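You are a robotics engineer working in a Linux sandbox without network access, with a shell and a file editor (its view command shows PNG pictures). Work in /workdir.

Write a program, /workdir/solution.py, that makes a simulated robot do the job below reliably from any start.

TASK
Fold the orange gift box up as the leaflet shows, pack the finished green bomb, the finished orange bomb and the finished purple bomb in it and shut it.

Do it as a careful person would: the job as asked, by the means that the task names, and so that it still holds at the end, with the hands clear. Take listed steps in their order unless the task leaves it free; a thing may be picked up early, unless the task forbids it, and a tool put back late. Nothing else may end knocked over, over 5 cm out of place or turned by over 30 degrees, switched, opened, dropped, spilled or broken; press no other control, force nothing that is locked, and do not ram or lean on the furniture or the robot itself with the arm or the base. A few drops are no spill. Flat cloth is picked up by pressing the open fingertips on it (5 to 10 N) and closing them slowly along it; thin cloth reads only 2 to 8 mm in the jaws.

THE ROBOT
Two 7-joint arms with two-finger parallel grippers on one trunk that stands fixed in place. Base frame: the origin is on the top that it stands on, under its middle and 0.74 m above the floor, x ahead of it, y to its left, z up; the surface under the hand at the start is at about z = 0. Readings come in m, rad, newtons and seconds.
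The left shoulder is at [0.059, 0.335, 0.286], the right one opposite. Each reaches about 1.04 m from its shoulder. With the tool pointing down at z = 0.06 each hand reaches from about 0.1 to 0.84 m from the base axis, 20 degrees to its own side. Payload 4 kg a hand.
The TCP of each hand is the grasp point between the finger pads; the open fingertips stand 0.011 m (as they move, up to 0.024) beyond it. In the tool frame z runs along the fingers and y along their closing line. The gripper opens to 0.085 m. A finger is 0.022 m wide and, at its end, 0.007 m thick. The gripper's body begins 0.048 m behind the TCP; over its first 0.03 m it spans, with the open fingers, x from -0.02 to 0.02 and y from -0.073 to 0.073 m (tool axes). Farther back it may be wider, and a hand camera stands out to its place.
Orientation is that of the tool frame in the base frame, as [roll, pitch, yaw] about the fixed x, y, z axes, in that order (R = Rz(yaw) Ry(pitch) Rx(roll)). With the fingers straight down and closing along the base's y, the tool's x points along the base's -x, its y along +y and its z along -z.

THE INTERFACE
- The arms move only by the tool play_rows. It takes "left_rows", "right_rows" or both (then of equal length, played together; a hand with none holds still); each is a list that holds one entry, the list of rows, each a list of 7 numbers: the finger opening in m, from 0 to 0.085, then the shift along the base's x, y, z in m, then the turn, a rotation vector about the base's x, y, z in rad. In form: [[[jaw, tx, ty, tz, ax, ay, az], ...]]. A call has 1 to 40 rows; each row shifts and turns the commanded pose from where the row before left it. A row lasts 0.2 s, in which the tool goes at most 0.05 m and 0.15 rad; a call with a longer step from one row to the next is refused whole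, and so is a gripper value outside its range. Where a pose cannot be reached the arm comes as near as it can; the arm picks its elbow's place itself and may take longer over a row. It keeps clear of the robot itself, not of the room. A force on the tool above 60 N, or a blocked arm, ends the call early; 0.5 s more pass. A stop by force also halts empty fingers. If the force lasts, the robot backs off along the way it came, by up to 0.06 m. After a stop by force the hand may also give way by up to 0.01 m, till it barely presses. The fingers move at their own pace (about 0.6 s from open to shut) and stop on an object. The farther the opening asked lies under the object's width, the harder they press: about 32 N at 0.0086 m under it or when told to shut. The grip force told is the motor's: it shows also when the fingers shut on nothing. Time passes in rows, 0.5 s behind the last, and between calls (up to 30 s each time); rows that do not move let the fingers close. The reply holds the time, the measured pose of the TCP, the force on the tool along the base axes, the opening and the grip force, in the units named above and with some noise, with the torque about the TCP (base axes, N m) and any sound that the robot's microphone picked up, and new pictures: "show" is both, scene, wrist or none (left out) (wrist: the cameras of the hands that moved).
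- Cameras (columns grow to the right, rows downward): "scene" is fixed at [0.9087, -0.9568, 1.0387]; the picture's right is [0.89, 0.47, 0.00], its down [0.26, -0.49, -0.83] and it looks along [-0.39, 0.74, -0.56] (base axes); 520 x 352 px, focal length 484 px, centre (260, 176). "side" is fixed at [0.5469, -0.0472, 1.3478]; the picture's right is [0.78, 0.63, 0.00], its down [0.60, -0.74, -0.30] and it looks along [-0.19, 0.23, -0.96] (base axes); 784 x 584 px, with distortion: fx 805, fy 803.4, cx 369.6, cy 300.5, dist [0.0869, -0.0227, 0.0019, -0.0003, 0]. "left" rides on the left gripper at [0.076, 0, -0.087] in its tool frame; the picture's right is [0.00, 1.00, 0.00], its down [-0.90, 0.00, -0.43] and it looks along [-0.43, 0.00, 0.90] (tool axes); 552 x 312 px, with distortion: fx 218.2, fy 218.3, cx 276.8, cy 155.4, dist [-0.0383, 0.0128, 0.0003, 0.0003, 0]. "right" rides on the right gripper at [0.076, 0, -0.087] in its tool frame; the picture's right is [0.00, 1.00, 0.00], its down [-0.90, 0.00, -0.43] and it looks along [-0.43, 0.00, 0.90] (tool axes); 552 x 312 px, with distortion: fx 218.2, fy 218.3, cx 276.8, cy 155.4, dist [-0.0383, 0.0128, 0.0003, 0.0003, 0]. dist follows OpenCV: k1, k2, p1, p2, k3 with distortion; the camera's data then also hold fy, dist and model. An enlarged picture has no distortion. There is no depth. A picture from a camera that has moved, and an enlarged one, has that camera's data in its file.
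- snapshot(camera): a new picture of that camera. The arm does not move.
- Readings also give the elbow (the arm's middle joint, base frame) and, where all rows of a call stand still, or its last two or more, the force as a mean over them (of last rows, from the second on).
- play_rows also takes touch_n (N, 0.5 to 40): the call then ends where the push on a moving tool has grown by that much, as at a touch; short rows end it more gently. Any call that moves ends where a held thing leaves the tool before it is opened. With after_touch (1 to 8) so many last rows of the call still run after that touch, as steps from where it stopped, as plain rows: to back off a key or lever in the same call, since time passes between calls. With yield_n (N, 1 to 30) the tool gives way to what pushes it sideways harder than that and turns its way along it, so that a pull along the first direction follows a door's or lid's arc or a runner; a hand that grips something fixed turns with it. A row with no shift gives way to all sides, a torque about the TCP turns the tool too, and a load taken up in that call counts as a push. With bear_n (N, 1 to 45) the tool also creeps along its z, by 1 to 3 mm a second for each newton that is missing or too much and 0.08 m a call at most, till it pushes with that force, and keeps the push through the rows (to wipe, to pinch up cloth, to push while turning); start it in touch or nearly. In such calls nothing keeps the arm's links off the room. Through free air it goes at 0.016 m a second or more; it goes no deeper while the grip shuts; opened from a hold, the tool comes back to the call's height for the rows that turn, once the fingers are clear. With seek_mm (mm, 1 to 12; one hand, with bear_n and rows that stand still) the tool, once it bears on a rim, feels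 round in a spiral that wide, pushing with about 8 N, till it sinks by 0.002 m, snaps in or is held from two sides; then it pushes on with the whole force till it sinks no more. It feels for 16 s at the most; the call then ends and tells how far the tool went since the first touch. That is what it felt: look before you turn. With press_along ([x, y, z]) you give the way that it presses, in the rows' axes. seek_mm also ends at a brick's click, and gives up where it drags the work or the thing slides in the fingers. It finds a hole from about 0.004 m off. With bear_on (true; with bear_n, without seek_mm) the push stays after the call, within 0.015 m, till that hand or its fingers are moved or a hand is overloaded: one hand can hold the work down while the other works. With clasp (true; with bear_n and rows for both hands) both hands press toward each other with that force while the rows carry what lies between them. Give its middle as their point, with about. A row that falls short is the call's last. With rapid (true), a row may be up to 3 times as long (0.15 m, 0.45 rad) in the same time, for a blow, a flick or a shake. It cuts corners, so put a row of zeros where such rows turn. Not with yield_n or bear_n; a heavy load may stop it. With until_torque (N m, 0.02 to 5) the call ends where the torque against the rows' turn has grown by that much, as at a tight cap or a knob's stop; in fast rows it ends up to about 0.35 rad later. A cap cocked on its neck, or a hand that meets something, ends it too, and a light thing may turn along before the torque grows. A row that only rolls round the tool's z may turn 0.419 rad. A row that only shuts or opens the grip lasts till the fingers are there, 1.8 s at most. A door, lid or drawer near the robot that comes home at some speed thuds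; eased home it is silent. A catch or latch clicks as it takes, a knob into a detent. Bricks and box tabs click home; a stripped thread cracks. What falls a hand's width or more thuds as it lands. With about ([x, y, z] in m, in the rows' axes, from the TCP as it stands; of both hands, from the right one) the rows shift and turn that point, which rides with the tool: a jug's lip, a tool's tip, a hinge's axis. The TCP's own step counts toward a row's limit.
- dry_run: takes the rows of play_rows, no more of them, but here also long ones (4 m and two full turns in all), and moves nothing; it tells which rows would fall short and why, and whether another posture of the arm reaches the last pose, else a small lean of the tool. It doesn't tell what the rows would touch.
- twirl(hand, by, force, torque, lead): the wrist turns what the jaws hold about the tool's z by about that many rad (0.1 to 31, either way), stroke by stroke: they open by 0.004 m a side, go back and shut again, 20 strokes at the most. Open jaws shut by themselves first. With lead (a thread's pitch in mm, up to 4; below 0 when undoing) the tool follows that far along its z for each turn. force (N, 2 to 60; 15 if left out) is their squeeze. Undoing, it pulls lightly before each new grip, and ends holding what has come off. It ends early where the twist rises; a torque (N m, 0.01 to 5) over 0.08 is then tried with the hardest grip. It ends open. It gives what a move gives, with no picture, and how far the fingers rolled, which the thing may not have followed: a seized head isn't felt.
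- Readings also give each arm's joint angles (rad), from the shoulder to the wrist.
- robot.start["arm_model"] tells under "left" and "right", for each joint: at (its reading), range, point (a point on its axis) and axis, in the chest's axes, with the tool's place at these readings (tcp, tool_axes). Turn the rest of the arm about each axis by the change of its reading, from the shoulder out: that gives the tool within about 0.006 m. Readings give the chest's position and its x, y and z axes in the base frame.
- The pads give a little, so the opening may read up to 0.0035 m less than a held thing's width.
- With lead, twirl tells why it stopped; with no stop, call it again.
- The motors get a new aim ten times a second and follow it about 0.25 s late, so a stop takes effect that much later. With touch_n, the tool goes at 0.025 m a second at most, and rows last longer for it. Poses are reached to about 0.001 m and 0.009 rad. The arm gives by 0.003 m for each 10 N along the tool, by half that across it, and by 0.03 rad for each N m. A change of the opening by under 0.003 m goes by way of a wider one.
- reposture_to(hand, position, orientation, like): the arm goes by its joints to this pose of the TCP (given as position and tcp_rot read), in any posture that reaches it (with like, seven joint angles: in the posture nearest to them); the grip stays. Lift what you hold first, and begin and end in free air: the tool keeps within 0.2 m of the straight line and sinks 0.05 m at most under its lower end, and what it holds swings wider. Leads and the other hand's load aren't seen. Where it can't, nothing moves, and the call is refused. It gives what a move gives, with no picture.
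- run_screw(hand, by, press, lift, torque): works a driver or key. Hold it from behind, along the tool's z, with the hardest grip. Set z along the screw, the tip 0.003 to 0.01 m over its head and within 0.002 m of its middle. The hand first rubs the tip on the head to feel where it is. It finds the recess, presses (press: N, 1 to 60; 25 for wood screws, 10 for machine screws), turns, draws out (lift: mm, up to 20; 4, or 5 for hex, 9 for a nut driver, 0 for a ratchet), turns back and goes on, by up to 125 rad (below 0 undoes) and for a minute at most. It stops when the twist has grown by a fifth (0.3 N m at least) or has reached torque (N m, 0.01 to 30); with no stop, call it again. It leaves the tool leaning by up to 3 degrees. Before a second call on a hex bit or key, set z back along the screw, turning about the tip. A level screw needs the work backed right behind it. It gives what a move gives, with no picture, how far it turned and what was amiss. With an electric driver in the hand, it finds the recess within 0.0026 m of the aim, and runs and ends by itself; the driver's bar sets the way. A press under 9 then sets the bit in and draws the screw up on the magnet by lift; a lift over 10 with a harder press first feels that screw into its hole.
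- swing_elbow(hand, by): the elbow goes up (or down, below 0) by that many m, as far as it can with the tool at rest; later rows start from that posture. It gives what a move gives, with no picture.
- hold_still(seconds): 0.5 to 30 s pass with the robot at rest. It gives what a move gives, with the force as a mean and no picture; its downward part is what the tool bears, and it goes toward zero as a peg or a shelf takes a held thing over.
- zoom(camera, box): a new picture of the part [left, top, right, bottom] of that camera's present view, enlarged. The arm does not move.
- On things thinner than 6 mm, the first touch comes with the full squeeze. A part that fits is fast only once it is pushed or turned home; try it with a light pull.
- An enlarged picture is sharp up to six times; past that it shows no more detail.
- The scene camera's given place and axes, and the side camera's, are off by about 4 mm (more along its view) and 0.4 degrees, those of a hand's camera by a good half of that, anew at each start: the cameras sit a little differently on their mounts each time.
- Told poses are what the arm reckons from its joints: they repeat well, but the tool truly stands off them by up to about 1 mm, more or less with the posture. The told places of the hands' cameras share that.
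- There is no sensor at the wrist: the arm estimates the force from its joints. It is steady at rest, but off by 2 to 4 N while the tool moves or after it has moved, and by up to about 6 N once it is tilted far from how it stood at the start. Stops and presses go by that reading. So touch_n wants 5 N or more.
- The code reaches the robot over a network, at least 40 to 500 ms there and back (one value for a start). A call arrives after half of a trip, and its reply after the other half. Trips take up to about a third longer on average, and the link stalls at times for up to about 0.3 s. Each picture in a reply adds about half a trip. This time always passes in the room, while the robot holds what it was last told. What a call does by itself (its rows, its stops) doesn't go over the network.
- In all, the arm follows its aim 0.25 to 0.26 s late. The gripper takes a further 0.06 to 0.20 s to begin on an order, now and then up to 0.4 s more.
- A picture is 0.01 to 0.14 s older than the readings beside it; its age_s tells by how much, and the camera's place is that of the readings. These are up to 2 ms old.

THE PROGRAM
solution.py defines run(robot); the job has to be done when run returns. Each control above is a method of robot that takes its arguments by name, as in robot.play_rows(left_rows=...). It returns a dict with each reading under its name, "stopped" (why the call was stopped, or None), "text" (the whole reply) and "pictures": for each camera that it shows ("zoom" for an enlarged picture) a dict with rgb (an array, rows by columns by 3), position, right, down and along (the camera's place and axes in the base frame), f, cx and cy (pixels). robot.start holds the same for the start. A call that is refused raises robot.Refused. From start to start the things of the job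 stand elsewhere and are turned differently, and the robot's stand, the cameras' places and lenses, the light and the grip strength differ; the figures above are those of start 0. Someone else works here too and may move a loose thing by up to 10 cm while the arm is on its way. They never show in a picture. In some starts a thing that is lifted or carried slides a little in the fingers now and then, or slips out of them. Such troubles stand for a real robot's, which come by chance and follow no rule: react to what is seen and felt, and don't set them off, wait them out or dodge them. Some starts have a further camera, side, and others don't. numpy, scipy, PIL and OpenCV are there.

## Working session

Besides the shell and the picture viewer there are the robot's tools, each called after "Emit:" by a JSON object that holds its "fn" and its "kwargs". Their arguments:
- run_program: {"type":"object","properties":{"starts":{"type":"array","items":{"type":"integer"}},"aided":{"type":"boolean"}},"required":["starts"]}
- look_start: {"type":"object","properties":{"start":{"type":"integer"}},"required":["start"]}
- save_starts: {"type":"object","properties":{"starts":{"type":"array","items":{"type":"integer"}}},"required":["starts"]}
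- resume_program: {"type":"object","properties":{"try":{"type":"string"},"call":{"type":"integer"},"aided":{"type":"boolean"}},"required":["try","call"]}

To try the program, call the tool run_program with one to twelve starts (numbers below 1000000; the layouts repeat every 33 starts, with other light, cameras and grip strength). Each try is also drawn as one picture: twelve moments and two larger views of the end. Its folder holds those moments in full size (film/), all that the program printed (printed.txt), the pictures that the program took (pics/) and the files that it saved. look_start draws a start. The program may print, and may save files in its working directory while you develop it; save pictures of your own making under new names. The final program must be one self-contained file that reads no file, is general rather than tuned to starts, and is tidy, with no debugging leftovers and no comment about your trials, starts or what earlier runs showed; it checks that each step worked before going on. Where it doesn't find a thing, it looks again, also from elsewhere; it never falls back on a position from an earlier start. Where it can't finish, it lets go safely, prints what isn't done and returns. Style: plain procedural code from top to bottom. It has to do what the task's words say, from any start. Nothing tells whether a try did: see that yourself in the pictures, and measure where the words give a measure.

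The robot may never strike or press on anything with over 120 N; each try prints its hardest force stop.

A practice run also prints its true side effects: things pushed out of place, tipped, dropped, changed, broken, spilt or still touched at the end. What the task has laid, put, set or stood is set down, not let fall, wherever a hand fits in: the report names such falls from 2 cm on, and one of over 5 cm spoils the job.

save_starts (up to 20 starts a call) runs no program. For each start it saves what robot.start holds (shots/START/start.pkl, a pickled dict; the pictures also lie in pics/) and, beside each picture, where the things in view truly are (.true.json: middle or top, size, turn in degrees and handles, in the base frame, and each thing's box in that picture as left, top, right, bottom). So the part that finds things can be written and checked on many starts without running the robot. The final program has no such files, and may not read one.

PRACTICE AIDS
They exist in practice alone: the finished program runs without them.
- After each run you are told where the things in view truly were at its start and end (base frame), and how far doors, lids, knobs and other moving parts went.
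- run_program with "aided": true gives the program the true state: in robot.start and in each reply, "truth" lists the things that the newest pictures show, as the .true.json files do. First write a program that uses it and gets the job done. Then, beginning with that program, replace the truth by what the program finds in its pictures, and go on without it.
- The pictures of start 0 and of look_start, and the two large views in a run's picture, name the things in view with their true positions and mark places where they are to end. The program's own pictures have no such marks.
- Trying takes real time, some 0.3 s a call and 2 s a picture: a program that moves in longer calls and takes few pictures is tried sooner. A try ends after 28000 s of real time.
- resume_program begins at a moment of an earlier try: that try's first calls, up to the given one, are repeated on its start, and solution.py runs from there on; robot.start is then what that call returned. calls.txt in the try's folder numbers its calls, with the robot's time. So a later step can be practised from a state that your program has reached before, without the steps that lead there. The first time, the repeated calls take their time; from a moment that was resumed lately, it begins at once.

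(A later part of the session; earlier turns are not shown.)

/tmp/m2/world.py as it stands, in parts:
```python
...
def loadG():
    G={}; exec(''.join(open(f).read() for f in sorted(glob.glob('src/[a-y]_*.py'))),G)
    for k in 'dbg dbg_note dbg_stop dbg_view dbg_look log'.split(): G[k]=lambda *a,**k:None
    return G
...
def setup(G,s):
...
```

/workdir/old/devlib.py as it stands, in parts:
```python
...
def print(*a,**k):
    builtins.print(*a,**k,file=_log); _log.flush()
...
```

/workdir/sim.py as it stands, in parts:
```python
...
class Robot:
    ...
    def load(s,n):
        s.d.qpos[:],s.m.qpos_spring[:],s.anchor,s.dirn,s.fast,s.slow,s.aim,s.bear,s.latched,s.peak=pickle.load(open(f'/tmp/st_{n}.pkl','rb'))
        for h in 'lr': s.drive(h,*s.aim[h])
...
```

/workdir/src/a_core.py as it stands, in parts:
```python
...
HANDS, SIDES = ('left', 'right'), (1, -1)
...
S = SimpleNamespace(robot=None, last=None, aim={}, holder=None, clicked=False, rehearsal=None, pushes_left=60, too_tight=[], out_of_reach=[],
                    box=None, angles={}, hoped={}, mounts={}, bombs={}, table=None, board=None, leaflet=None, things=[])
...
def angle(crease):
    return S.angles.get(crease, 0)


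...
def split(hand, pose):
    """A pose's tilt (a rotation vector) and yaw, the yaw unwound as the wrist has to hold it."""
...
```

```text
truly, at the end (base frame, m): orange gift box middle [0.336, -0.219, 0.001], turned 73.0 degrees; finished green bomb middle [0.353, -0.161, 0.029], turned 92.0 degrees; orange gift box inside top [0.332, -0.218, 0.003], turned 73.0 degrees; finished orange bomb middle [0.317, -0.278, 0.029], turned 51.0 degrees; finished purple bomb middle [0.337, -0.219, 0.029], turned 94.0 degrees; orange gift box right wall top middle [0.367, -0.119, 0.07], turned to 88.1 degrees (shut 90.0, open 0.0); orange gift box left wall top middle [0.305, -0.319, 0.07], turned to 89.0 degrees (shut 90.0, open 0.0); orange gift box right front ear middle [0.395, -0.128, 0.034], turned to 89.5 degrees (shut 90.0, open 0.0); orange gift box right lid wing middle [0.364, -0.125, 0.042], turned to 89.2 degrees (shut 90.0, open 0.0); orange gift box right outer wall middle [0.368, -0.117, 0.036], turned to 89.6 degrees (shut 90.0, open 0.0); orange gift box left front ear middle [0.333, -0.327, 0.034], turned to 89.5 degrees (shut 90.0, open 0.0); orange gift box left lid wing middle [0.306, -0.312, 0.042], turned to 89.2 degrees (shut 90.0, open 0.0); orange gift box right inner wall middle [0.366, -0.122, 0.037], turned to 91.2 degrees (shut 90.0, open 0.0); orange gift box left outer wall middle [0.305, -0.322, 0.036], turned to 89.6 degrees (shut 90.0, open 0.0); orange gift box left inner wall middle [0.306, -0.316, 0.036], turned to 90.4 degrees (shut 90.0, open 0.0); orange gift box right back ear middle [0.34, -0.111, 0.033], turned to 89.5 degrees (shut 90.0, open 0.0)
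truly, parts that move: orange gift box left front ear turns from 90 (shut) to 0 (open) degrees: -0 at the start, -27.6 to 159.1 on the way, 89.5 at the end; orange gift box front wall turns from 90 (shut) to 0 (open) degrees: 0 at the start, -0.1 to 150.2 on the way, 89.2 at the end; orange gift box right inner wall turns from 90 (shut) to 0 (open) degrees: -0 at the start, -0 to 97.4 on the way, 91.2 at the end; orange gift box right wall top turns from 90 (shut) to 0 (open) degrees: -0 at the start, -0.2 to 100.8 on the way, 88.1 at the end; orange gift box left outer wall turns from 90 (shut) to 0 (open) degrees: -0 at the start, -0.1 to 90.4 on the way, 89.6 at the end; orange gift box left wall top turns from 90 (shut) to 0 (open) degrees: -0 at the start, -1.9 to 100.7 on the way, 89 at the end; orange gift box right front ear turns from 90 (shut) to 0 (open) degrees: -0 at the start, -27.6 to 160.6 on the way, 89.5 at the end; orange gift box left inner wall turns from 90 (shut) to 0 (open) degrees: -0 at the start, -0.3 to 108.2 on the way, 90.4 at the end
The box is folded, packed and shut.

start 217: the program ran to its end; ended at 1266 s after 470 calls; force stops 0; side effects: none; picture: runs/068_start217/film.png
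truly, at the start (base frame, m): orange gift box middle [0.272, -0.184, 0.001], turned 61.0 degrees; finished green bomb middle [0.336, 0.308, 0.038], turned -159.0 degrees; orange gift box inside top [0.268, -0.182, 0.003], turned 61.0 degrees; finished orange bomb middle [0.354, 0.22, 0.038], turned 179.0 degrees; finished purple bomb middle [0.371, 0.132, 0.038], turned -164.0 degrees; orange gift box right front ear middle [0.407, -0.115, 0.001], turned to -0.0 degrees (shut 90.0, open 0.0); orange gift box front wall middle [0.346, -0.226, 0.001], turned to 0.0 degrees (shut 90.0, open 0.0); orange gift box right outer wall middle [0.341, -0.061, 0.001], turned to -0.0 degrees (shut 90.0, open 0.0); gift board middle [0.354, 0.22, 0.006], turned -169.0 degrees; orange gift box right wall top middle [0.359, -0.029, 0.001], turned to -0.0 degrees (shut 90.0, open 0.0); orange gift box left front ear middle [0.283, -0.336, 0.001], turned to -0.0 degrees (shut 90.0, open 0.0); orange gift box right inner wall middle [0.377, 0.003, 0.001], turned to -0.0 degrees (shut 90.0, open 0.0); orange gift box right back ear middle [0.261, -0.033, 0.001], turned to 0.0 degrees (shut 90.0, open 0.0); orange gift box left outer wall middle [0.202, -0.308, 0.001], turned to -0.0 degrees (shut 90.0, open 0.0); orange gift box back wall middle [0.197, -0.142, 0.001], turned to -0.0 degrees (shut 90.0, open 0.0); orange gift box left wall top middle [0.184, -0.34, 0.001], turned to -0.0 degrees (shut 90.0, open 0.0)
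truly, at the end (base frame, m): orange gift box middle [0.401, -0.106, 0.001], turned 95.0 degrees; finished green bomb middle [0.392, -0.045, 0.029], turned -105.0 degrees; orange gift box inside top [0.397, -0.106, 0.003], turned 95.0 degrees; finished orange bomb middle [0.406, -0.173, 0.029], turned -158.0 degrees; finished purple bomb middle [0.401, -0.105, 0.029], turned -162.0 degrees; orange gift box left wall top middle [0.41, -0.21, 0.07], turned to 91.7 degrees (shut 90.0, open 0.0); orange gift box right wall top middle [0.392, -0.002, 0.07], turned to 85.0 degrees (shut 90.0, open 0.0); orange gift box left front ear middle [0.439, -0.208, 0.034], turned to 89.5 degrees (shut 90.0, open 0.0); orange gift box left lid wing middle [0.408, -0.203, 0.042], turned to 89.2 degrees (shut 90.0, open 0.0); orange gift box left outer wall middle [0.411, -0.213, 0.036], turned to 89.6 degrees (shut 90.0, open 0.0); orange gift box right front ear middle [0.421, 0.0, 0.034], turned to 89.5 degrees (shut 90.0, open 0.0); orange gift box right lid wing middle [0.392, -0.009, 0.042], turned to 89.2 degrees (shut 90.0, open 0.0); orange gift box left inner wall middle [0.41, -0.207, 0.036], turned to 87.7 degrees (shut 90.0, open 0.0); orange gift box right outer wall middle [0.392, 0.001, 0.036], turned to 89.6 degrees (shut 90.0, open 0.0); orange gift box right inner wall middle [0.393, -0.005, 0.037], turned to 94.4 degrees (shut 90.0, open 0.0); orange gift box left back ear middle [0.383, -0.212, 0.033], turned to 89.5 degrees (shut 90.0, open 0.0)
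truly, parts that move: orange gift box right front ear turns from 90 (shut) to 0 (open) degrees: -0 at the start, -39.8 to 159.8 on the way, 89.5 at the end; orange gift box front wall turns from 90 (shut) to 0 (open) degrees: 0 at the start, 0 to 153 on the way, 89.3 at the end; orange gift box right outer wall turns from 90 (shut) to 0 (open) degrees: -0 at the start, -0.1 to 90.4 on the way, 89.6 at the end; orange gift box right wall top turns from 90 (shut) to 0 (open) degrees: -0 at the start, -2.2 to 100.4 on the way, 85 at the end; orange gift box left front ear turns from 90 (shut) to 0 (open) degrees: -0 at the start, -39.8 to 159.7 on the way, 89.5 at the end; orange gift box right inner wall turns from 90 (shut) to 0 (open) degrees: -0 at the start, -0 to 107.4 on the way, 94.4 at the end; orange gift box right back ear turns from 90 (shut) to 0 (open) degrees: 0 at the start, -44.5 to 160 on the way, 89.5 at the end; orange gift box left outer wall turns from 90 (shut) to 0 (open) degrees: -0 at the start, -0 to 90.4 on the way, 89.6 at the end
The box is folded, packed and shut.

start 219: the program ran to its end; ended at 1228 s after 494 calls; force stops 0; side effects: none; picture: runs/068_start219/film.png
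truly, at the start (base frame, m): orange gift box middle [0.296, 0.146, 0.001], turned 101.0 degrees; finished green bomb middle [0.189, 0.597, 0.038], turned -117.0 degrees; orange gift box inside top [0.292, 0.145, 0.003], turned 101.0 degrees; finished orange bomb middle [0.261, 0.543, 0.038], turned -139.0 degrees; finished purple bomb middle [0.333, 0.489, 0.038], turned -122.0 degrees; orange gift box left front ear middle [0.402, 0.037, 0.001], turned to -0.0 degrees (shut 90.0, open 0.0); orange gift box left outer wall middle [0.323, 0.007, 0.001], turned to -0.0 degrees (shut 90.0, open 0.0); orange gift box left wall top middle [0.33, -0.03, 0.001], turned to -0.0 degrees (shut 90.0, open 0.0); orange gift box left inner wall middle [0.337, -0.065, 0.001], turned to -0.0 degrees (shut 90.0, open 0.0); orange gift box front wall middle [0.379, 0.162, 0.001], turned to 0.0 degrees (shut 90.0, open 0.0); orange gift box left back ear middle [0.238, 0.005, 0.001], turned to 0.0 degrees (shut 90.0, open 0.0); orange gift box back wall middle [0.212, 0.129, 0.001], turned to -0.0 degrees (shut 90.0, open 0.0); orange gift box left lid wing middle [0.153, -0.007, 0.001], turned to 0.0 degrees (shut 90.0, open 0.0); gift board middle [0.261, 0.543, 0.006], turned -127.0 degrees; orange gift box right front ear middle [0.354, 0.286, 0.001], turned to -0.0 degrees (shut 90.0, open 0.0); orange gift box lid middle [0.129, 0.113, 0.001], turned to -0.0 degrees (shut 90.0, open 0.0)
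truly, at the end (base frame, m): orange gift box middle [0.402, 0.083, 0.001], turned 83.0 degrees; finished green bomb middle [0.412, 0.145, 0.029], turned -114.0 degrees; orange gift box inside top [0.398, 0.084, 0.003], turned 83.0 degrees; finished orange bomb middle [0.394, 0.02, 0.029], turned -138.0 degrees; finished purple bomb middle [0.404, 0.083, 0.029], turned -122.0 degrees; orange gift box right wall top middle [0.416, 0.187, 0.07], turned to 92.5 degrees (shut 90.0, open 0.0); orange gift box left wall top middle [0.389, -0.02, 0.07], turned to 89.0 degrees (shut 90.0, open 0.0); orange gift box right front ear middle [0.444, 0.183, 0.034], turned to 89.5 degrees (shut 90.0, open 0.0); orange gift box right lid wing middle [0.413, 0.18, 0.042], turned to 89.2 degrees (shut 90.0, open 0.0); orange gift box left front ear middle [0.418, -0.024, 0.034], turned to 89.5 degrees (shut 90.0, open 0.0); orange gift box right outer wall middle [0.416, 0.19, 0.036], turned to 89.6 degrees (shut 90.0, open 0.0); orange gift box left lid wing middle [0.388, -0.013, 0.042], turned to 89.2 degrees (shut 90.0, open 0.0); orange gift box left outer wall middle [0.389, -0.023, 0.036], turned to 89.6 degrees (shut 90.0, open 0.0); orange gift box right inner wall middle [0.415, 0.184, 0.036], turned to 86.9 degrees (shut 90.0, open 0.0); orange gift box left inner wall middle [0.39, -0.017, 0.036], turned to 90.4 degrees (shut 90.0, open 0.0); orange gift box right back ear middle [0.388, 0.19, 0.034], turned to 89.5 degrees (shut 90.0, open 0.0)
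truly, parts that move: orange gift box left front ear turns from 90 (shut) to 0 (open) degrees: -0 at the start, -44.4 to 160 on the way, 89.5 at the end; orange gift box left outer wall turns from 90 (shut) to 0 (open) degrees: -0 at the start, -0.1 to 90.4 on the way, 89.6 at the end; orange gift box left wall top turns from 90 (shut) to 0 (open) degrees: -0 at the start, -1.8 to 100.5 on the way, 89 at the end; orange gift box left inner wall turns from 90 (shut) to 0 (open) degrees: -0 at the start, -0 to 96.4 on the way, 90.4 at the end; orange gift box front wall turns from 90 (shut) to 0 (open) degrees: 0 at the start, -0.1 to 154.1 on the way, 89.4 at the end; orange gift box left back ear turns from 90 (shut) to 0 (open) degrees: 0 at the start, -47.7 to 157.5 on the way, 89.5 at the end; orange gift box back wall turns from 90 (shut) to 0 (open) degrees: -0 at the start, -0 to 154.7 on the way, 90.9 at the end; orange gift box left lid wing turns from 90 (shut) to 0 (open) degrees: 0 at the start, 0 to 172 on the way, 89.2 at the end
Trouble in packing the green bomb: the green bomb was not picked up
Trouble in packing the green bomb: the green bomb slipped
The box is folded, packed and shut.

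start 223: the program ran to its end; ended at 1717 s after 610 calls; force stops 0; side effects: none; picture: runs/068_start223/film.png
truly, at the start (base frame, m): orange gift box middle [0.168, -0.054, 0.001], turned 68.0 degrees; finished green bomb middle [0.414, 0.087, 0.038], turned 23.0 degrees; orange gift box inside top [0.164, -0.053, 0.003], turned 68.0 degrees; finished orange bomb middle [0.395, 0.175, 0.038], turned 1.0 degrees; finished purple bomb middle [0.375, 0.263, 0.038], turned 18.0 degrees; orange gift box right front ear middle [0.293, 0.031, 0.001], turned to -0.0 degrees (shut 90.0, open 0.0); orange gift box front wall middle [0.247, -0.086, 0.001], turned to 0.0 degrees (shut 90.0, open 0.0); gift board middle [0.395, 0.175, 0.006], turned 13.0 degrees; orange gift box right outer wall middle [0.221, 0.077, 0.001], turned to -0.0 degrees (shut 90.0, open 0.0); orange gift box right wall top middle [0.235, 0.111, 0.001], turned to -0.0 degrees (shut 90.0, open 0.0); orange gift box left front ear middle [0.198, -0.203, 0.001], turned to -0.0 degrees (shut 90.0, open 0.0); orange gift box right inner wall middle [0.249, 0.145, 0.001], turned to -0.0 degrees (shut 90.0, open 0.0); orange gift box right back ear middle [0.138, 0.095, 0.001], turned to 0.0 degrees (shut 90.0, open 0.0); orange gift box back wall middle [0.088, -0.022, 0.001], turned to -0.0 degrees (shut 90.0, open 0.0); orange gift box left outer wall middle [0.114, -0.185, 0.001], turned to -0.0 degrees (shut 90.0, open 0.0)
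truly, at the end (base frame, m): orange gift box middle [0.283, -0.062, 0.001], turned -58.0 degrees; finished green bomb middle [0.316, -0.117, 0.029], turned -164.0 degrees; orange gift box inside top [0.287, -0.06, 0.003], turned -58.0 degrees; finished orange bomb middle [0.253, -0.009, 0.029], turned -78.0 degrees; finished purple bomb middle [0.283, -0.062, 0.029], turned 14.0 degrees; orange gift box left wall top middle [0.228, 0.026, 0.07], turned to 90.9 degrees (shut 90.0, open 0.0); orange gift box right wall top middle [0.339, -0.15, 0.07], turned to 85.2 degrees (shut 90.0, open 0.0); orange gift box left lid wing middle [0.233, 0.021, 0.042], turned to 89.2 degrees (shut 90.0, open 0.0); orange gift box right lid wing middle [0.336, -0.144, 0.042], turned to 89.2 degrees (shut 90.0, open 0.0); orange gift box left outer wall middle [0.226, 0.029, 0.036], turned to 89.6 degrees (shut 90.0, open 0.0); orange gift box left back ear middle [0.252, 0.041, 0.033], turned to 89.5 degrees (shut 90.0, open 0.0); orange gift box right outer wall middle [0.34, -0.153, 0.036], turned to 89.6 degrees (shut 90.0, open 0.0); orange gift box left inner wall middle [0.23, 0.024, 0.036], turned to 88.5 degrees (shut 90.0, open 0.0); orange gift box right inner wall middle [0.337, -0.148, 0.037], turned to 94.2 degrees (shut 90.0, open 0.0); orange gift box left front ear middle [0.203, 0.011, 0.034], turned to 89.5 degrees (shut 90.0, open 0.0); orange gift box right back ear middle [0.363, -0.135, 0.033], turned to 89.5 degrees (shut 90.0, open 0.0)
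truly, parts that move: orange gift box right front ear turns from 90 (shut) to 0 (open) degrees: -0 at the start, -29.2 to 161 on the way, 89.5 at the end; orange gift box front wall turns from 90 (shut) to 0 (open) degrees: 0 at the start, 0 to 150.7 on the way, 89.2 at the end; orange gift box right outer wall turns from 90 (shut) to 0 (open) degrees: -0 at the start, -0 to 90.4 on the way, 89.6 at the end; orange gift box right wall top turns from 90 (shut) to 0 (open) degrees: -0 at the start, -1.9 to 100.7 on the way, 85.2 at the end; orange gift box left front ear turns from 90 (shut) to 0 (open) degrees: -0 at the start, -29.2 to 160.8 on the way, 89.5 at the end; orange gift box right inner wall turns from 90 (shut) to 0 (open) degrees: -0 at the start, -0.2 to 104.2 on the way, 94.2 at the end; orange gift box right back ear turns from 90 (shut) to 0 (open) degrees: 0 at the start, -51.4 to 159 on the way, 89.5 at the end; orange gift box back wall turns from 90 (shut) to 0 (open) degrees: -0 at the start, -0.2 to 155.7 on the way, 91.1 at the end
The box is folded, packed and shut.

start 228: the program ran to its end; ended at 852 s after 264 calls; force stops 0; side effects: none; picture: runs/068_start228/film.png
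truly, at the start (base frame, m): orange gift box middle [0.141, 0.08, 0.001], turned -81.0 degrees; finished green bomb middle [0.27, -0.258, 0.038], turned 177.0 degrees; orange gift box inside top [0.144, 0.08, 0.003], turned -81.0 degrees; finished orange bomb middle [0.249, -0.346, 0.038], turned 155.0 degrees; finished purple bomb middle [0.229, -0.433, 0.038], turned 172.0 degrees; box leaflet middle [0.568, 0.135, 0.133], turned -94.0 degrees; gift board middle [0.249, -0.346, 0.006], turned 167.0 degrees; orange gift box right lid wing middle [0.327, -0.015, 0.001], turned to 0.0 degrees (shut 90.0, open 0.0); orange gift box tuck flap middle [0.388, 0.119, 0.001], turned to -0.0 degrees (shut 90.0, open 0.0); orange gift box lid middle [0.308, 0.106, 0.001], turned to -0.0 degrees (shut 90.0, open 0.0); orange gift box right back ear middle [0.243, -0.032, 0.001], turned to 0.0 degrees (shut 90.0, open 0.0)
truly, at the end (base frame, m): orange gift box middle [0.216, 0.175, 0.001], turned 148.0 degrees; finished green bomb middle [0.27, -0.258, 0.038], turned 177.0 degrees; orange gift box inside top [0.214, 0.172, 0.003], turned 148.0 degrees; finished orange bomb middle [0.249, -0.346, 0.038], turned 155.0 degrees; finished purple bomb middle [0.229, -0.433, 0.038], turned 172.0 degrees; orange gift box tuck flap middle [0.18, 0.117, 0.2], turned to 0.0 degrees (shut 90.0, open 0.0); gift board middle [0.249, -0.346, 0.006], turned 167.0 degrees; orange gift box front wall middle [0.26, 0.246, 0.012], turned to 19.2 degrees (shut 90.0, open 0.0); orange gift box left front ear middle [0.367, 0.179, 0.012], turned to 0.1 degrees (shut 90.0, open 0.0); orange gift box lid middle [0.184, 0.123, 0.119], turned to 0.1 degrees (shut 90.0, open 0.0); orange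 gift box left lid wing middle [0.288, 0.059, 0.119], turned to 1.2 degrees (shut 90.0, open 0.0); box leaflet middle [0.568, 0.135, 0.133], turned -94.0 degrees; orange gift box right front ear middle [0.151, 0.312, 0.012], turned to 0.0 degrees (shut 90.0, open 0.0); orange gift box right lid wing middle [0.077, 0.182, 0.119], turned to -13.6 degrees (shut 90.0, open 0.0); orange gift box left outer wall middle [0.336, 0.101, 0.001], turned to 0.1 degrees (shut 90.0, open 0.0); orange gift box back wall middle [0.188, 0.129, 0.036], turned to 85.0 degrees (shut 90.0, open 0.0)
truly, parts that move: orange gift box right lid wing turns from 90 (shut) to 0 (open) degrees: 0 at the start, -13.7 to 0.3 on the way, -13.6 at the end; orange gift box tuck flap turns from 90 (shut) to 0 (open) degrees: -0 at the start, -0 to 0.1 on the way, 0 at the end; orange gift box lid turns from 90 (shut) to 0 (open) degrees: -0 at the start, -0.2 to 3 on the way, 0.1 at the end; orange gift box right back ear turns from 90 (shut) to 0 (open) degrees: 0 at the start, -41 to 0.3 on the way, -21 at the end; orange gift box right inner wall turns from 90 (shut) to 0 (open) degrees: -0 at the start, -0.5 to 0.2 on the way, 0.2 at the end; orange gift box right wall top turns from 90 (shut) to 0 (open) degrees: -0 at the start, -0.2 to 0.7 on the way, 0.5 at the end; orange gift box left lid wing turns from 90 (shut) to 0 (open) degrees: 0 at the start, 0 to 1.9 on the way, 1.2 at the end; orange gift box left back ear turns from 90 (shut) to 0 (open) degrees: 0 at the start, -41 to 0.3 on the way, -20.9 at the end
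Trouble in standing the front wall up: there is no room for the next step
Trouble in standing the front wall up: there is no room for the next step
Not done: standing the front wall up and all that follows it.

start 229: the program ran to its end; ended at 1409 s after 584 calls; force stops 0; side effects: none; picture: runs/068_start229/film.png
truly, at the start (base frame, m): orange gift box middle [0.252, -0.091, 0.001], turned 78.0 degrees; finished green bomb middle [-0.002, 0.159, 0.038], turned -68.0 degrees; orange gift box inside top [0.248, -0.09, 0.003], turned 78.0 degrees; finished orange bomb middle [0.086, 0.178, 0.038], turned -90.0 degrees; finished purple bomb middle [0.174, 0.196, 0.038], turned -73.0 degrees; orange gift box front wall middle [0.336, -0.108, 0.001], turned to 0.0 degrees (shut 90.0, open 0.0); orange gift box right front ear middle [0.36, 0.016, 0.001], turned to -0.0 degrees (shut 90.0, open 0.0); orange gift box right outer wall middle [0.281, 0.048, 0.001], turned to -0.0 degrees (shut 90.0, open 0.0); orange gift box left front ear middle [0.308, -0.232, 0.001], turned to -0.0 degrees (shut 90.0, open 0.0); orange gift box right wall top middle [0.289, 0.084, 0.001], turned to -0.0 degrees (shut 90.0, open 0.0); orange gift box back wall middle [0.168, -0.073, 0.001], turned to -0.0 degrees (shut 90.0, open 0.0); orange gift box right inner wall middle [0.296, 0.12, 0.001], turned to -0.0 degrees (shut 90.0, open 0.0); orange gift box right back ear middle [0.196, 0.051, 0.001], turned to 0.0 degrees (shut 90.0, open 0.0); orange gift box left outer wall middle [0.223, -0.229, 0.001], turned to -0.0 degrees (shut 90.0, open 0.0); orange gift box left wall top middle [0.216, -0.265, 0.001], turned to -0.0 degrees (shut 90.0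, open 0.0); orange gift box left back ear middle [0.144, -0.198, 0.001], turned to 0.0 degrees (shut 90.0, open 0.0)
truly, at the end (base frame, m): orange gift box middle [0.284, -0.228, 0.001], turned 68.0 degrees; finished green bomb middle [-0.157, 0.168, 0.028], turned 22.0 degrees; orange gift box inside top [0.281, -0.227, 0.003], turned 68.0 degrees; finished orange bomb middle [0.086, 0.178, 0.038], turned -90.0 degrees; finished purple bomb middle [0.174, 0.196, 0.038], turned -73.0 degrees; orange gift box tuck flap middle [0.208, -0.198, 0.188], turned to 48.3 degrees (shut 90.0, open 0.0); orange gift box left lid wing middle [0.204, -0.296, 0.125], turned to 100.1 degrees (shut 90.0, open 0.0); orange gift box left wall top middle [0.245, -0.325, 0.07], turned to 93.4 degrees (shut 90.0, open 0.0); orange gift box lid middle [0.217, -0.202, 0.115], turned to -27.3 degrees (shut 90.0, open 0.0); orange gift box front wall middle [0.332, -0.247, 0.035], turned to 89.6 degrees (shut 90.0, open 0.0); orange gift box right lid wing middle [0.273, -0.124, 0.125], turned to 99.4 degrees (shut 90.0, open 0.0); orange gift box left front ear middle [0.272, -0.336, 0.034], turned to 89.5 degrees (shut 90.0, open 0.0); orange gift box left inner wall middle [0.247, -0.322, 0.036], turned to 86.0 degrees (shut 90.0, open 0.0); orange gift box left outer wall middle [0.244, -0.328, 0.036], turned to 89.6 degrees (shut 90.0, open 0.0); orange gift box right wall top middle [0.323, -0.131, 0.07], turned to 85.4 degrees (shut 90.0, open 0.0); orange gift box left back ear middle [0.22, -0.315, 0.033], turned to 89.5 degrees (shut 90.0, open 0.0)
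truly, parts that move: orange gift box front wall turns from 90 (shut) to 0 (open) degrees: 0 at the start, 0 to 149.3 on the way, 89.6 at the end; orange gift box right front ear turns from 90 (shut) to 0 (open) degrees: -0 at the start, -26.7 to 159.5 on the way, 89.5 at the end; orange gift box right outer wall turns from 90 (shut) to 0 (open) degrees: -0 at the start, -0 to 90.4 on the way, 89.6 at the end; orange gift box left front ear turns from 90 (shut) to 0 (open) degrees: -0 at the start, -26.7 to 158.9 on the way, 89.5 at the end; orange gift box right wall top turns from 90 (shut) to 0 (open) degrees: -0 at the start, -0.2 to 99.7 on the way, 85.4 at the end; orange gift box back wall turns from 90 (shut) to 0 (open) degrees: -0 at the start, -0.1 to 151.9 on the way, 91.1 at the end; orange gift box right inner wall turns from 90 (shut) to 0 (open) degrees: -0 at the start, -0 to 108 on the way, 94 at the end; orange gift box right back ear turns from 90 (shut) to 0 (open) degrees: 0 at the start, -36.4 to 154 on the way, 89.5 at the end
Trouble in packing the green bomb: the green bomb was not picked up
Trouble in packing the green bomb: the green bomb slipped
Trouble in packing the green bomb: the green bomb is not to be seen
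Trouble in packing the green bomb: the green bomb is not to be seen
Trouble in packing the green bomb: the green bomb is not to be seen
Trouble in packing the green bomb: the green bomb is not to be seen
Trouble in packing the green bomb: the green bomb is not to be seen
Trouble in packing the green bomb: the green bomb is not to be seen
Not done: packing the green bomb and all that follows it.

start 230: the program ran to its end; ended at 1110 s after 433 calls; force stops 0; side effects: none; picture: runs/068_start230/film.png
truly, at the start (base frame, m): orange gift box middle [0.316, -0.106, 0.001], turned 67.0 degrees; finished green bomb middle [0.232, 0.415, 0.038], turned -139.0 degrees; orange gift box inside top [0.313, -0.105, 0.003], turned 67.0 degrees; finished orange bomb middle [0.279, 0.338, 0.038], turned -161.0 degrees; finished purple bomb middle [0.325, 0.261, 0.038], turned -144.0 degrees; orange gift box right outer wall middle [0.372, 0.024, 0.001], turned to -0.0 degrees (shut 90.0, open 0.0); orange gift box right wall top middle [0.387, 0.058, 0.001], turned to -0.0 degrees (shut 90.0, open 0.0); orange gift box right front ear middle [0.444, -0.023, 0.001], turned to -0.0 degrees (shut 90.0, open 0.0); orange gift box right inner wall middle [0.402, 0.091, 0.001], turned to -0.0 degrees (shut 90.0, open 0.0); orange gift box right back ear middle [0.29, 0.043, 0.001], turned to 0.0 degrees (shut 90.0, open 0.0); orange gift box front wall middle [0.394, -0.14, 0.001], turned to 0.0 degrees (shut 90.0, open 0.0); orange gift box back wall middle [0.238, -0.072, 0.001], turned to -0.0 degrees (shut 90.0, open 0.0); orange gift box right lid wing middle [0.209, 0.074, 0.001], turned to 0.0 degrees (shut 90.0, open 0.0); gift board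 middle [0.279, 0.338, 0.006], turned -149.0 degrees; orange gift box lid middle [0.161, -0.039, 0.001], turned to -0.0 degrees (shut 90.0, open 0.0); orange gift box left front ear middle [0.343, -0.256, 0.001], turned to -0.0 degrees (shut 90.0, open 0.0)
truly, at the end (base frame, m): orange gift box middle [0.431, -0.122, 0.001], turned 92.0 degrees; finished green bomb middle [0.433, -0.06, 0.029], turned -142.0 degrees; orange gift box inside top [0.427, -0.122, 0.003], turned 92.0 degrees; finished orange bomb middle [0.429, -0.186, 0.029], turned -83.0 degrees; finished purple bomb middle [0.433, -0.121, 0.029], turned -143.0 degrees; orange gift box left wall top middle [0.434, -0.226, 0.07], turned to 88.4 degrees (shut 90.0, open 0.0); orange gift box right wall top middle [0.428, -0.017, 0.07], turned to 85.3 degrees (shut 90.0, open 0.0); orange gift box left front ear middle [0.463, -0.225, 0.034], turned to 89.5 degrees (shut 90.0, open 0.0); orange gift box left lid wing middle [0.432, -0.218, 0.042], turned to 92.7 degrees (shut 90.0, open 0.0); orange gift box left outer wall middle [0.434, -0.229, 0.036], turned to 89.6 degrees (shut 90.0, open 0.0); orange gift box right front ear middle [0.457, -0.017, 0.034], turned to 89.5 degrees (shut 90.0, open 0.0); orange gift box right lid wing middle [0.427, -0.024, 0.042], turned to 89.2 degrees (shut 90.0, open 0.0); orange gift box left inner wall middle [0.434, -0.223, 0.037], turned to 91.0 degrees (shut 90.0, open 0.0); orange gift box right outer wall middle [0.428, -0.015, 0.036], turned to 89.6 degrees (shut 90.0, open 0.0); orange gift box right inner wall middle [0.428, -0.021, 0.037], turned to 94.1 degrees (shut 90.0, open 0.0); orange gift box left back ear middle [0.406, -0.227, 0.033], turned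 to 89.5 degrees (shut 90.0, open 0.0)
truly, parts that move: orange gift box right outer wall turns from 90 (shut) to 0 (open) degrees: -0 at the start, -0.1 to 90.3 on the way, 89.6 at the end; orange gift box right wall top turns from 90 (shut) to 0 (open) degrees: -0 at the start, -0 to 99.5 on the way, 85.3 at the end; orange gift box right front ear turns from 90 (shut) to 0 (open) degrees: -0 at the start, -27.6 to 158.8 on the way, 89.5 at the end; orange gift box right inner wall turns from 90 (shut) to 0 (open) degrees: -0 at the start, -0 to 106.8 on the way, 94.1 at the end; orange gift box right back ear turns from 90 (shut) to 0 (open) degrees: 0 at the start, -45.4 to 157.2 on the way, 89.5 at the end; orange gift box front wall turns from 90 (shut) to 0 (open) degrees: 0 at the start, 0 to 150.2 on the way, 89.2 at the end; orange gift box back wall turns from 90 (shut) to 0 (open) degrees: -0 at the start, -0.1 to 154.1 on the way, 91.1 at the end; orange gift box right lid wing turns from 90 (shut) to 0 (open) degrees: 0 at the start, -0.2 to 171.4 on the way, 89.2 at the end
The box is folded, packed and shut.
```

```bash
cd /workdir; python3 - <<'E'
import re,glob
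for s in (228,229):
    L=open(f'runs/068_start{s}/calls.txt').read().split('\n'); print(s,len(L)); print('\n'.join(l[:150] for l in L[-6:])); print(len(glob.glob(f'runs/068_start{s}/pics/*.png')), sorted(glob.glob(f'runs/068_start{s}/pics/*'))[-3:])
E
cat $(ls runs/068_start228/pics/*.json | tail -1) | head -c 600; grep -n -E 'held|short|out of' runs/068_start228/calls.txt | cut -c1-220 | tail -8;  grep -n -E 'held|thud' runs/068_start229/calls.txt | cut -c1-220 | tail -8
```

```text
228 265
260 844.1 s play_rows
261 845.3 s play_rows
262 846.5 s play_rows
263 848.0 s reposture_to
264 851.6 s reposture_to

67 ['runs/068_start228/pics/297_left.png', 'runs/068_start228/pics/298_right.json', 'runs/068_start228/pics/298_right.png']
229 585
580 1400.9 s play_rows
581 1402.2 s play_rows
582 1403.5 s play_rows
583 1405.1 s reposture_to
584 1409.3 s reposture_to

178 ['runs/068_start229/pics/627_left.png', 'runs/068_start229/pics/628_right.json', 'runs/068_start229/pics/628_right.png']
{"position": [0.3756, -0.0248, 0.4773], "right": [-0.0034, -1.0, 0.0], "down": [-0.904, 0.0031, 0.4274], "along": [-0.4274, 0.0014, -0.904], "f": 218.2, "cx": 276.8, "cy": 155.4, "fy": 218.3, "dist": [-0.0383, 0.0128, 0.0003, 0.0003, 0], "model": "radial", "age_s": 0.105}
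```

View /workdir/runs/068_start228/film.png

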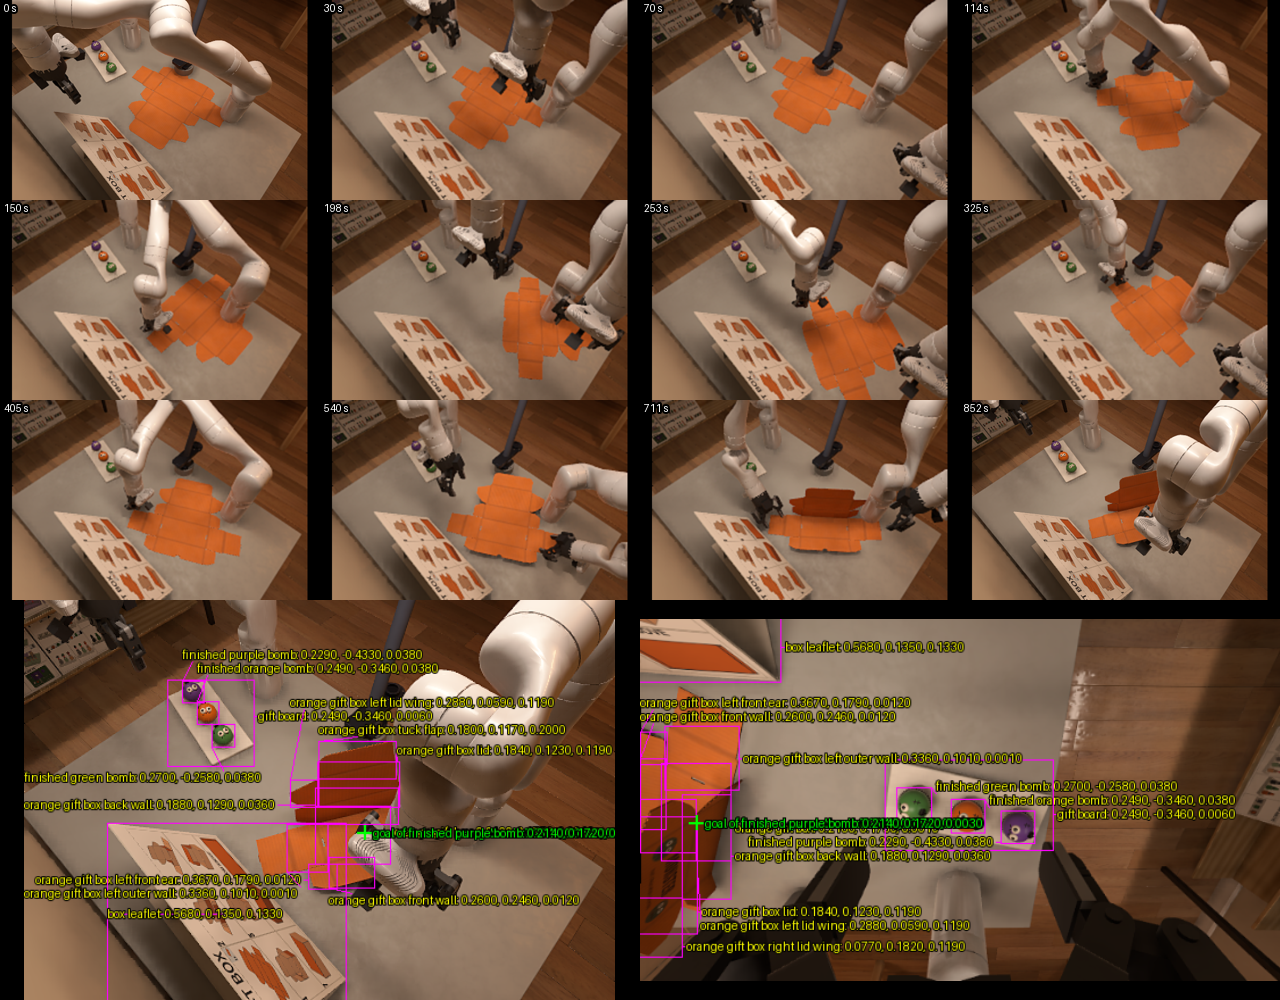

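View /workdir/runs/068_start229/film.png

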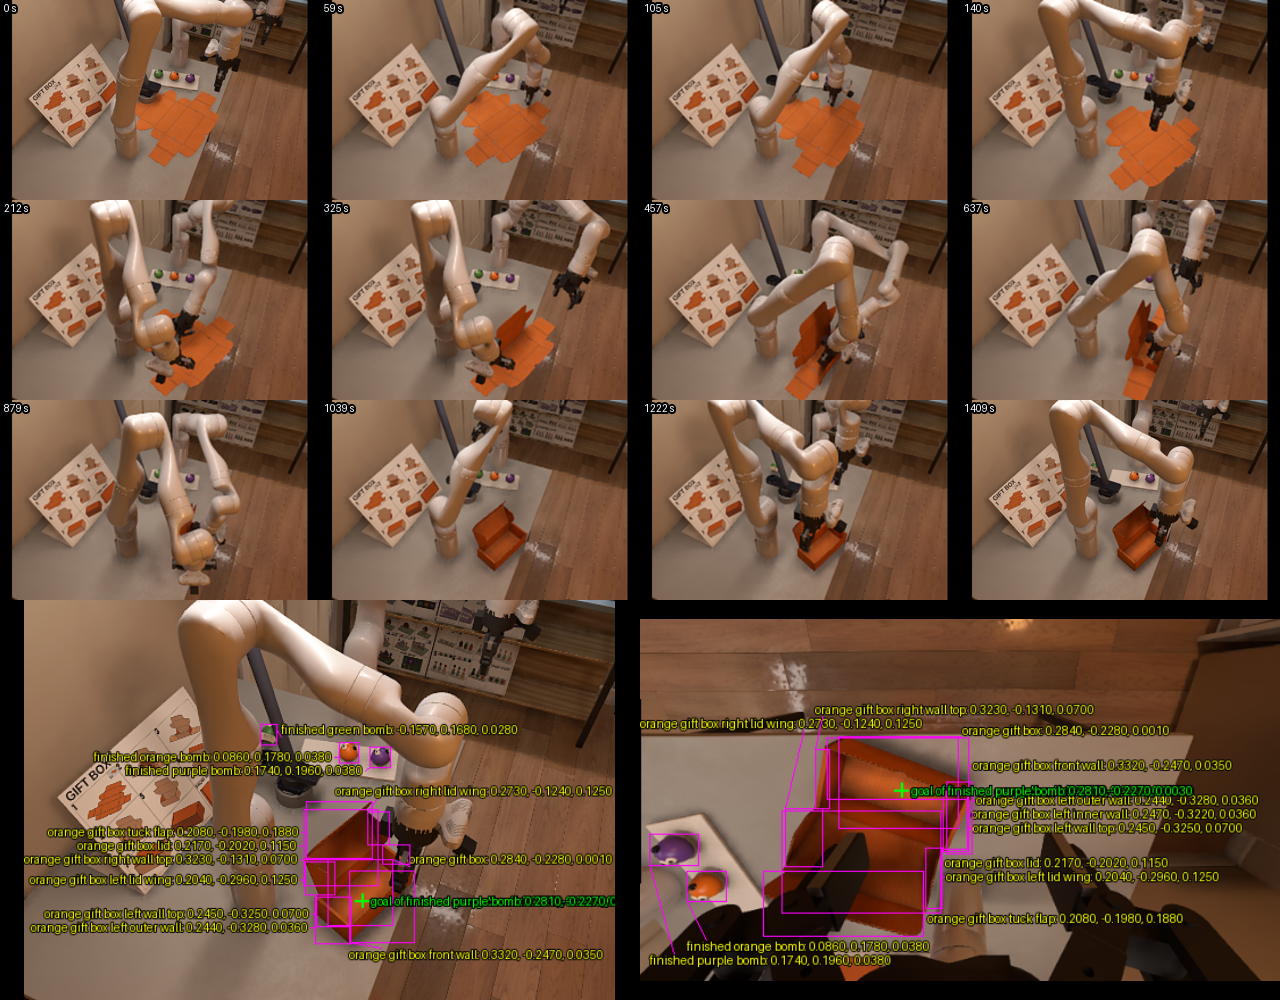

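```bash
cd /workdir; cat > rec.py <<'E'
import sys,glob,json,world,numpy as np,cv2,time
G=world.loadG(); globals().update(G)
for k in 'dbg_shot dbg_seen dbg_log'.split(): G[k]=lambda *a,**k:None
G['dbg_snap']=lambda r:r
world.setup(G,30); S.mounts={h:np.zeros(6) for h in HANDS}
def unh(view):
    v,u=np.indices(view.rgb.shape[:2]); aside=abs(u-view.cx)-1.9*42
    return ((v<180+0.6*np.maximum(aside-35,0))|(aside<-12))&(v<286)&(view.rgb.sum(-1)>0)
G['unhidden']=unh
F=sorted(glob.glob('runs/068_start228/pics/*.png'))
def view(f):
    j=json.load(open(f[:-4]+'.json')); j['rgb']=cv2.imread(f)[...,::-1]; h='left' if 'left' in f else 'right'
    S.robot=SimpleNamespace(snapshot=lambda camera:{'pictures':{camera:j}}); return G['take_view'](h)
S.box=np.array([216.,175,148]); S.angles={'front':19,'back':86,('ear',1,1):-21,('ear',-1,1):-21}
i=len(F)
while i>len(F)-22:
    pair=F[i-2:i]
    if not('left' in pair[0] and 'right' in pair[1]): i-=1; continue
    i-=2; S.hoped={}; ok=G['follow']([view(f) for f in pair]); print([f[-13:-4] for f in pair],ok,S.box.round(),round(angle('back')),flush=True)
    if not ok: break
E
timeout 60 python3 rec.py; sed -n '195,265p' runs/068_start228/calls.txt | tr '\n' ';' | sed 's/play_rows/p/g; s/ s / /g'; ls runs/068_start228/pics/*.png | tail -26 | xargs -n1 basename | tr '\n' ' '
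```

```text
['/297_left', '298_right'] True [218. 180. 148.] 83
['/284_left', '285_right'] True [218. 179. 148.] 84
['/270_left', '271_right'] True [218. 179. 148.] 84
['/254_left', '255_right'] True [256. 220. 130.] 88
['/250_left', '251_right'] True [256. 221. 130.] 89
['/234_left', '236_right'] True [282. 234. 121.] 92
['/232_left', '233_right'] True [282. 234. 121.] 92
['/209_left', '210_right'] False [282. 234. 121.] 92
195 630.8 snapshot;196 630.9 snapshot;197 634.7 p;198 635.8 swing_elbow;199 637.8 p;200 639.6 p;201 639.7 snapshot;202 644.7 p;203 650.1 p;204 672.7 hold_still;205 678.2 p;206 680.1 p;207 682.3 p;208 685.3 p;209 685.4 snapshot;210 685.5 snapshot;211 706.6 p;212 707.7 p;213 707.8 snapshot;214 708.0 snapshot;215 711.1 p;216 712.0 swing_elbow;217 713.7 p;218 715.5 p;219 715.6 snapshot;220 724.2 p;221 725.8 p;222 748.4 hold_still;223 753.9 p;224 755.4 p;225 756.1 p;226 758.9 p;227 759.0 snapshot;228 759.2 snapshot;229 780.0 p;230 781.2 p;231 782.8 p;232 784.0 p;233 785.2 p;234 786.4 p;235 788.1 p;236 789.4 p;237 792.8 reposture_to;238 798.7 reposture_to;239 802.0 p;240 802.0 snapshot;241 802.2 snapshot;242 819.5 p;243 820.7 p;244 821.9 p;245 823.1 p;246 825.0 p;247 826.2 p;248 827.4 p;249 828.6 p;250 830.1 reposture_to;251 833.6 reposture_to;252 836.5 p;253 836.6 snapshot;254 836.8 snapshot;255 838.1 p;256 839.3 p;257 840.5 p;258 841.7 p;259 842.9 p;260 844.1 p;261 845.3 p;262 846.5 p;263 848.0 reposture_to;264 851.6 reposture_to;193_left.png 194_right.png 195_left.png 196_right.png 200_left.png 207_left.png 208_right.png 209_left.png 210_right.png 216_right.png 232_left.png 233_right.png 234_left.png 236_right.png 241_left.png 250_left.png 251_right.png 254_left.png 255_right.png 261_left.png 270_left.png 271_right.png 284_left.png 285_right.png 297_left.png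 298_right.png 
```

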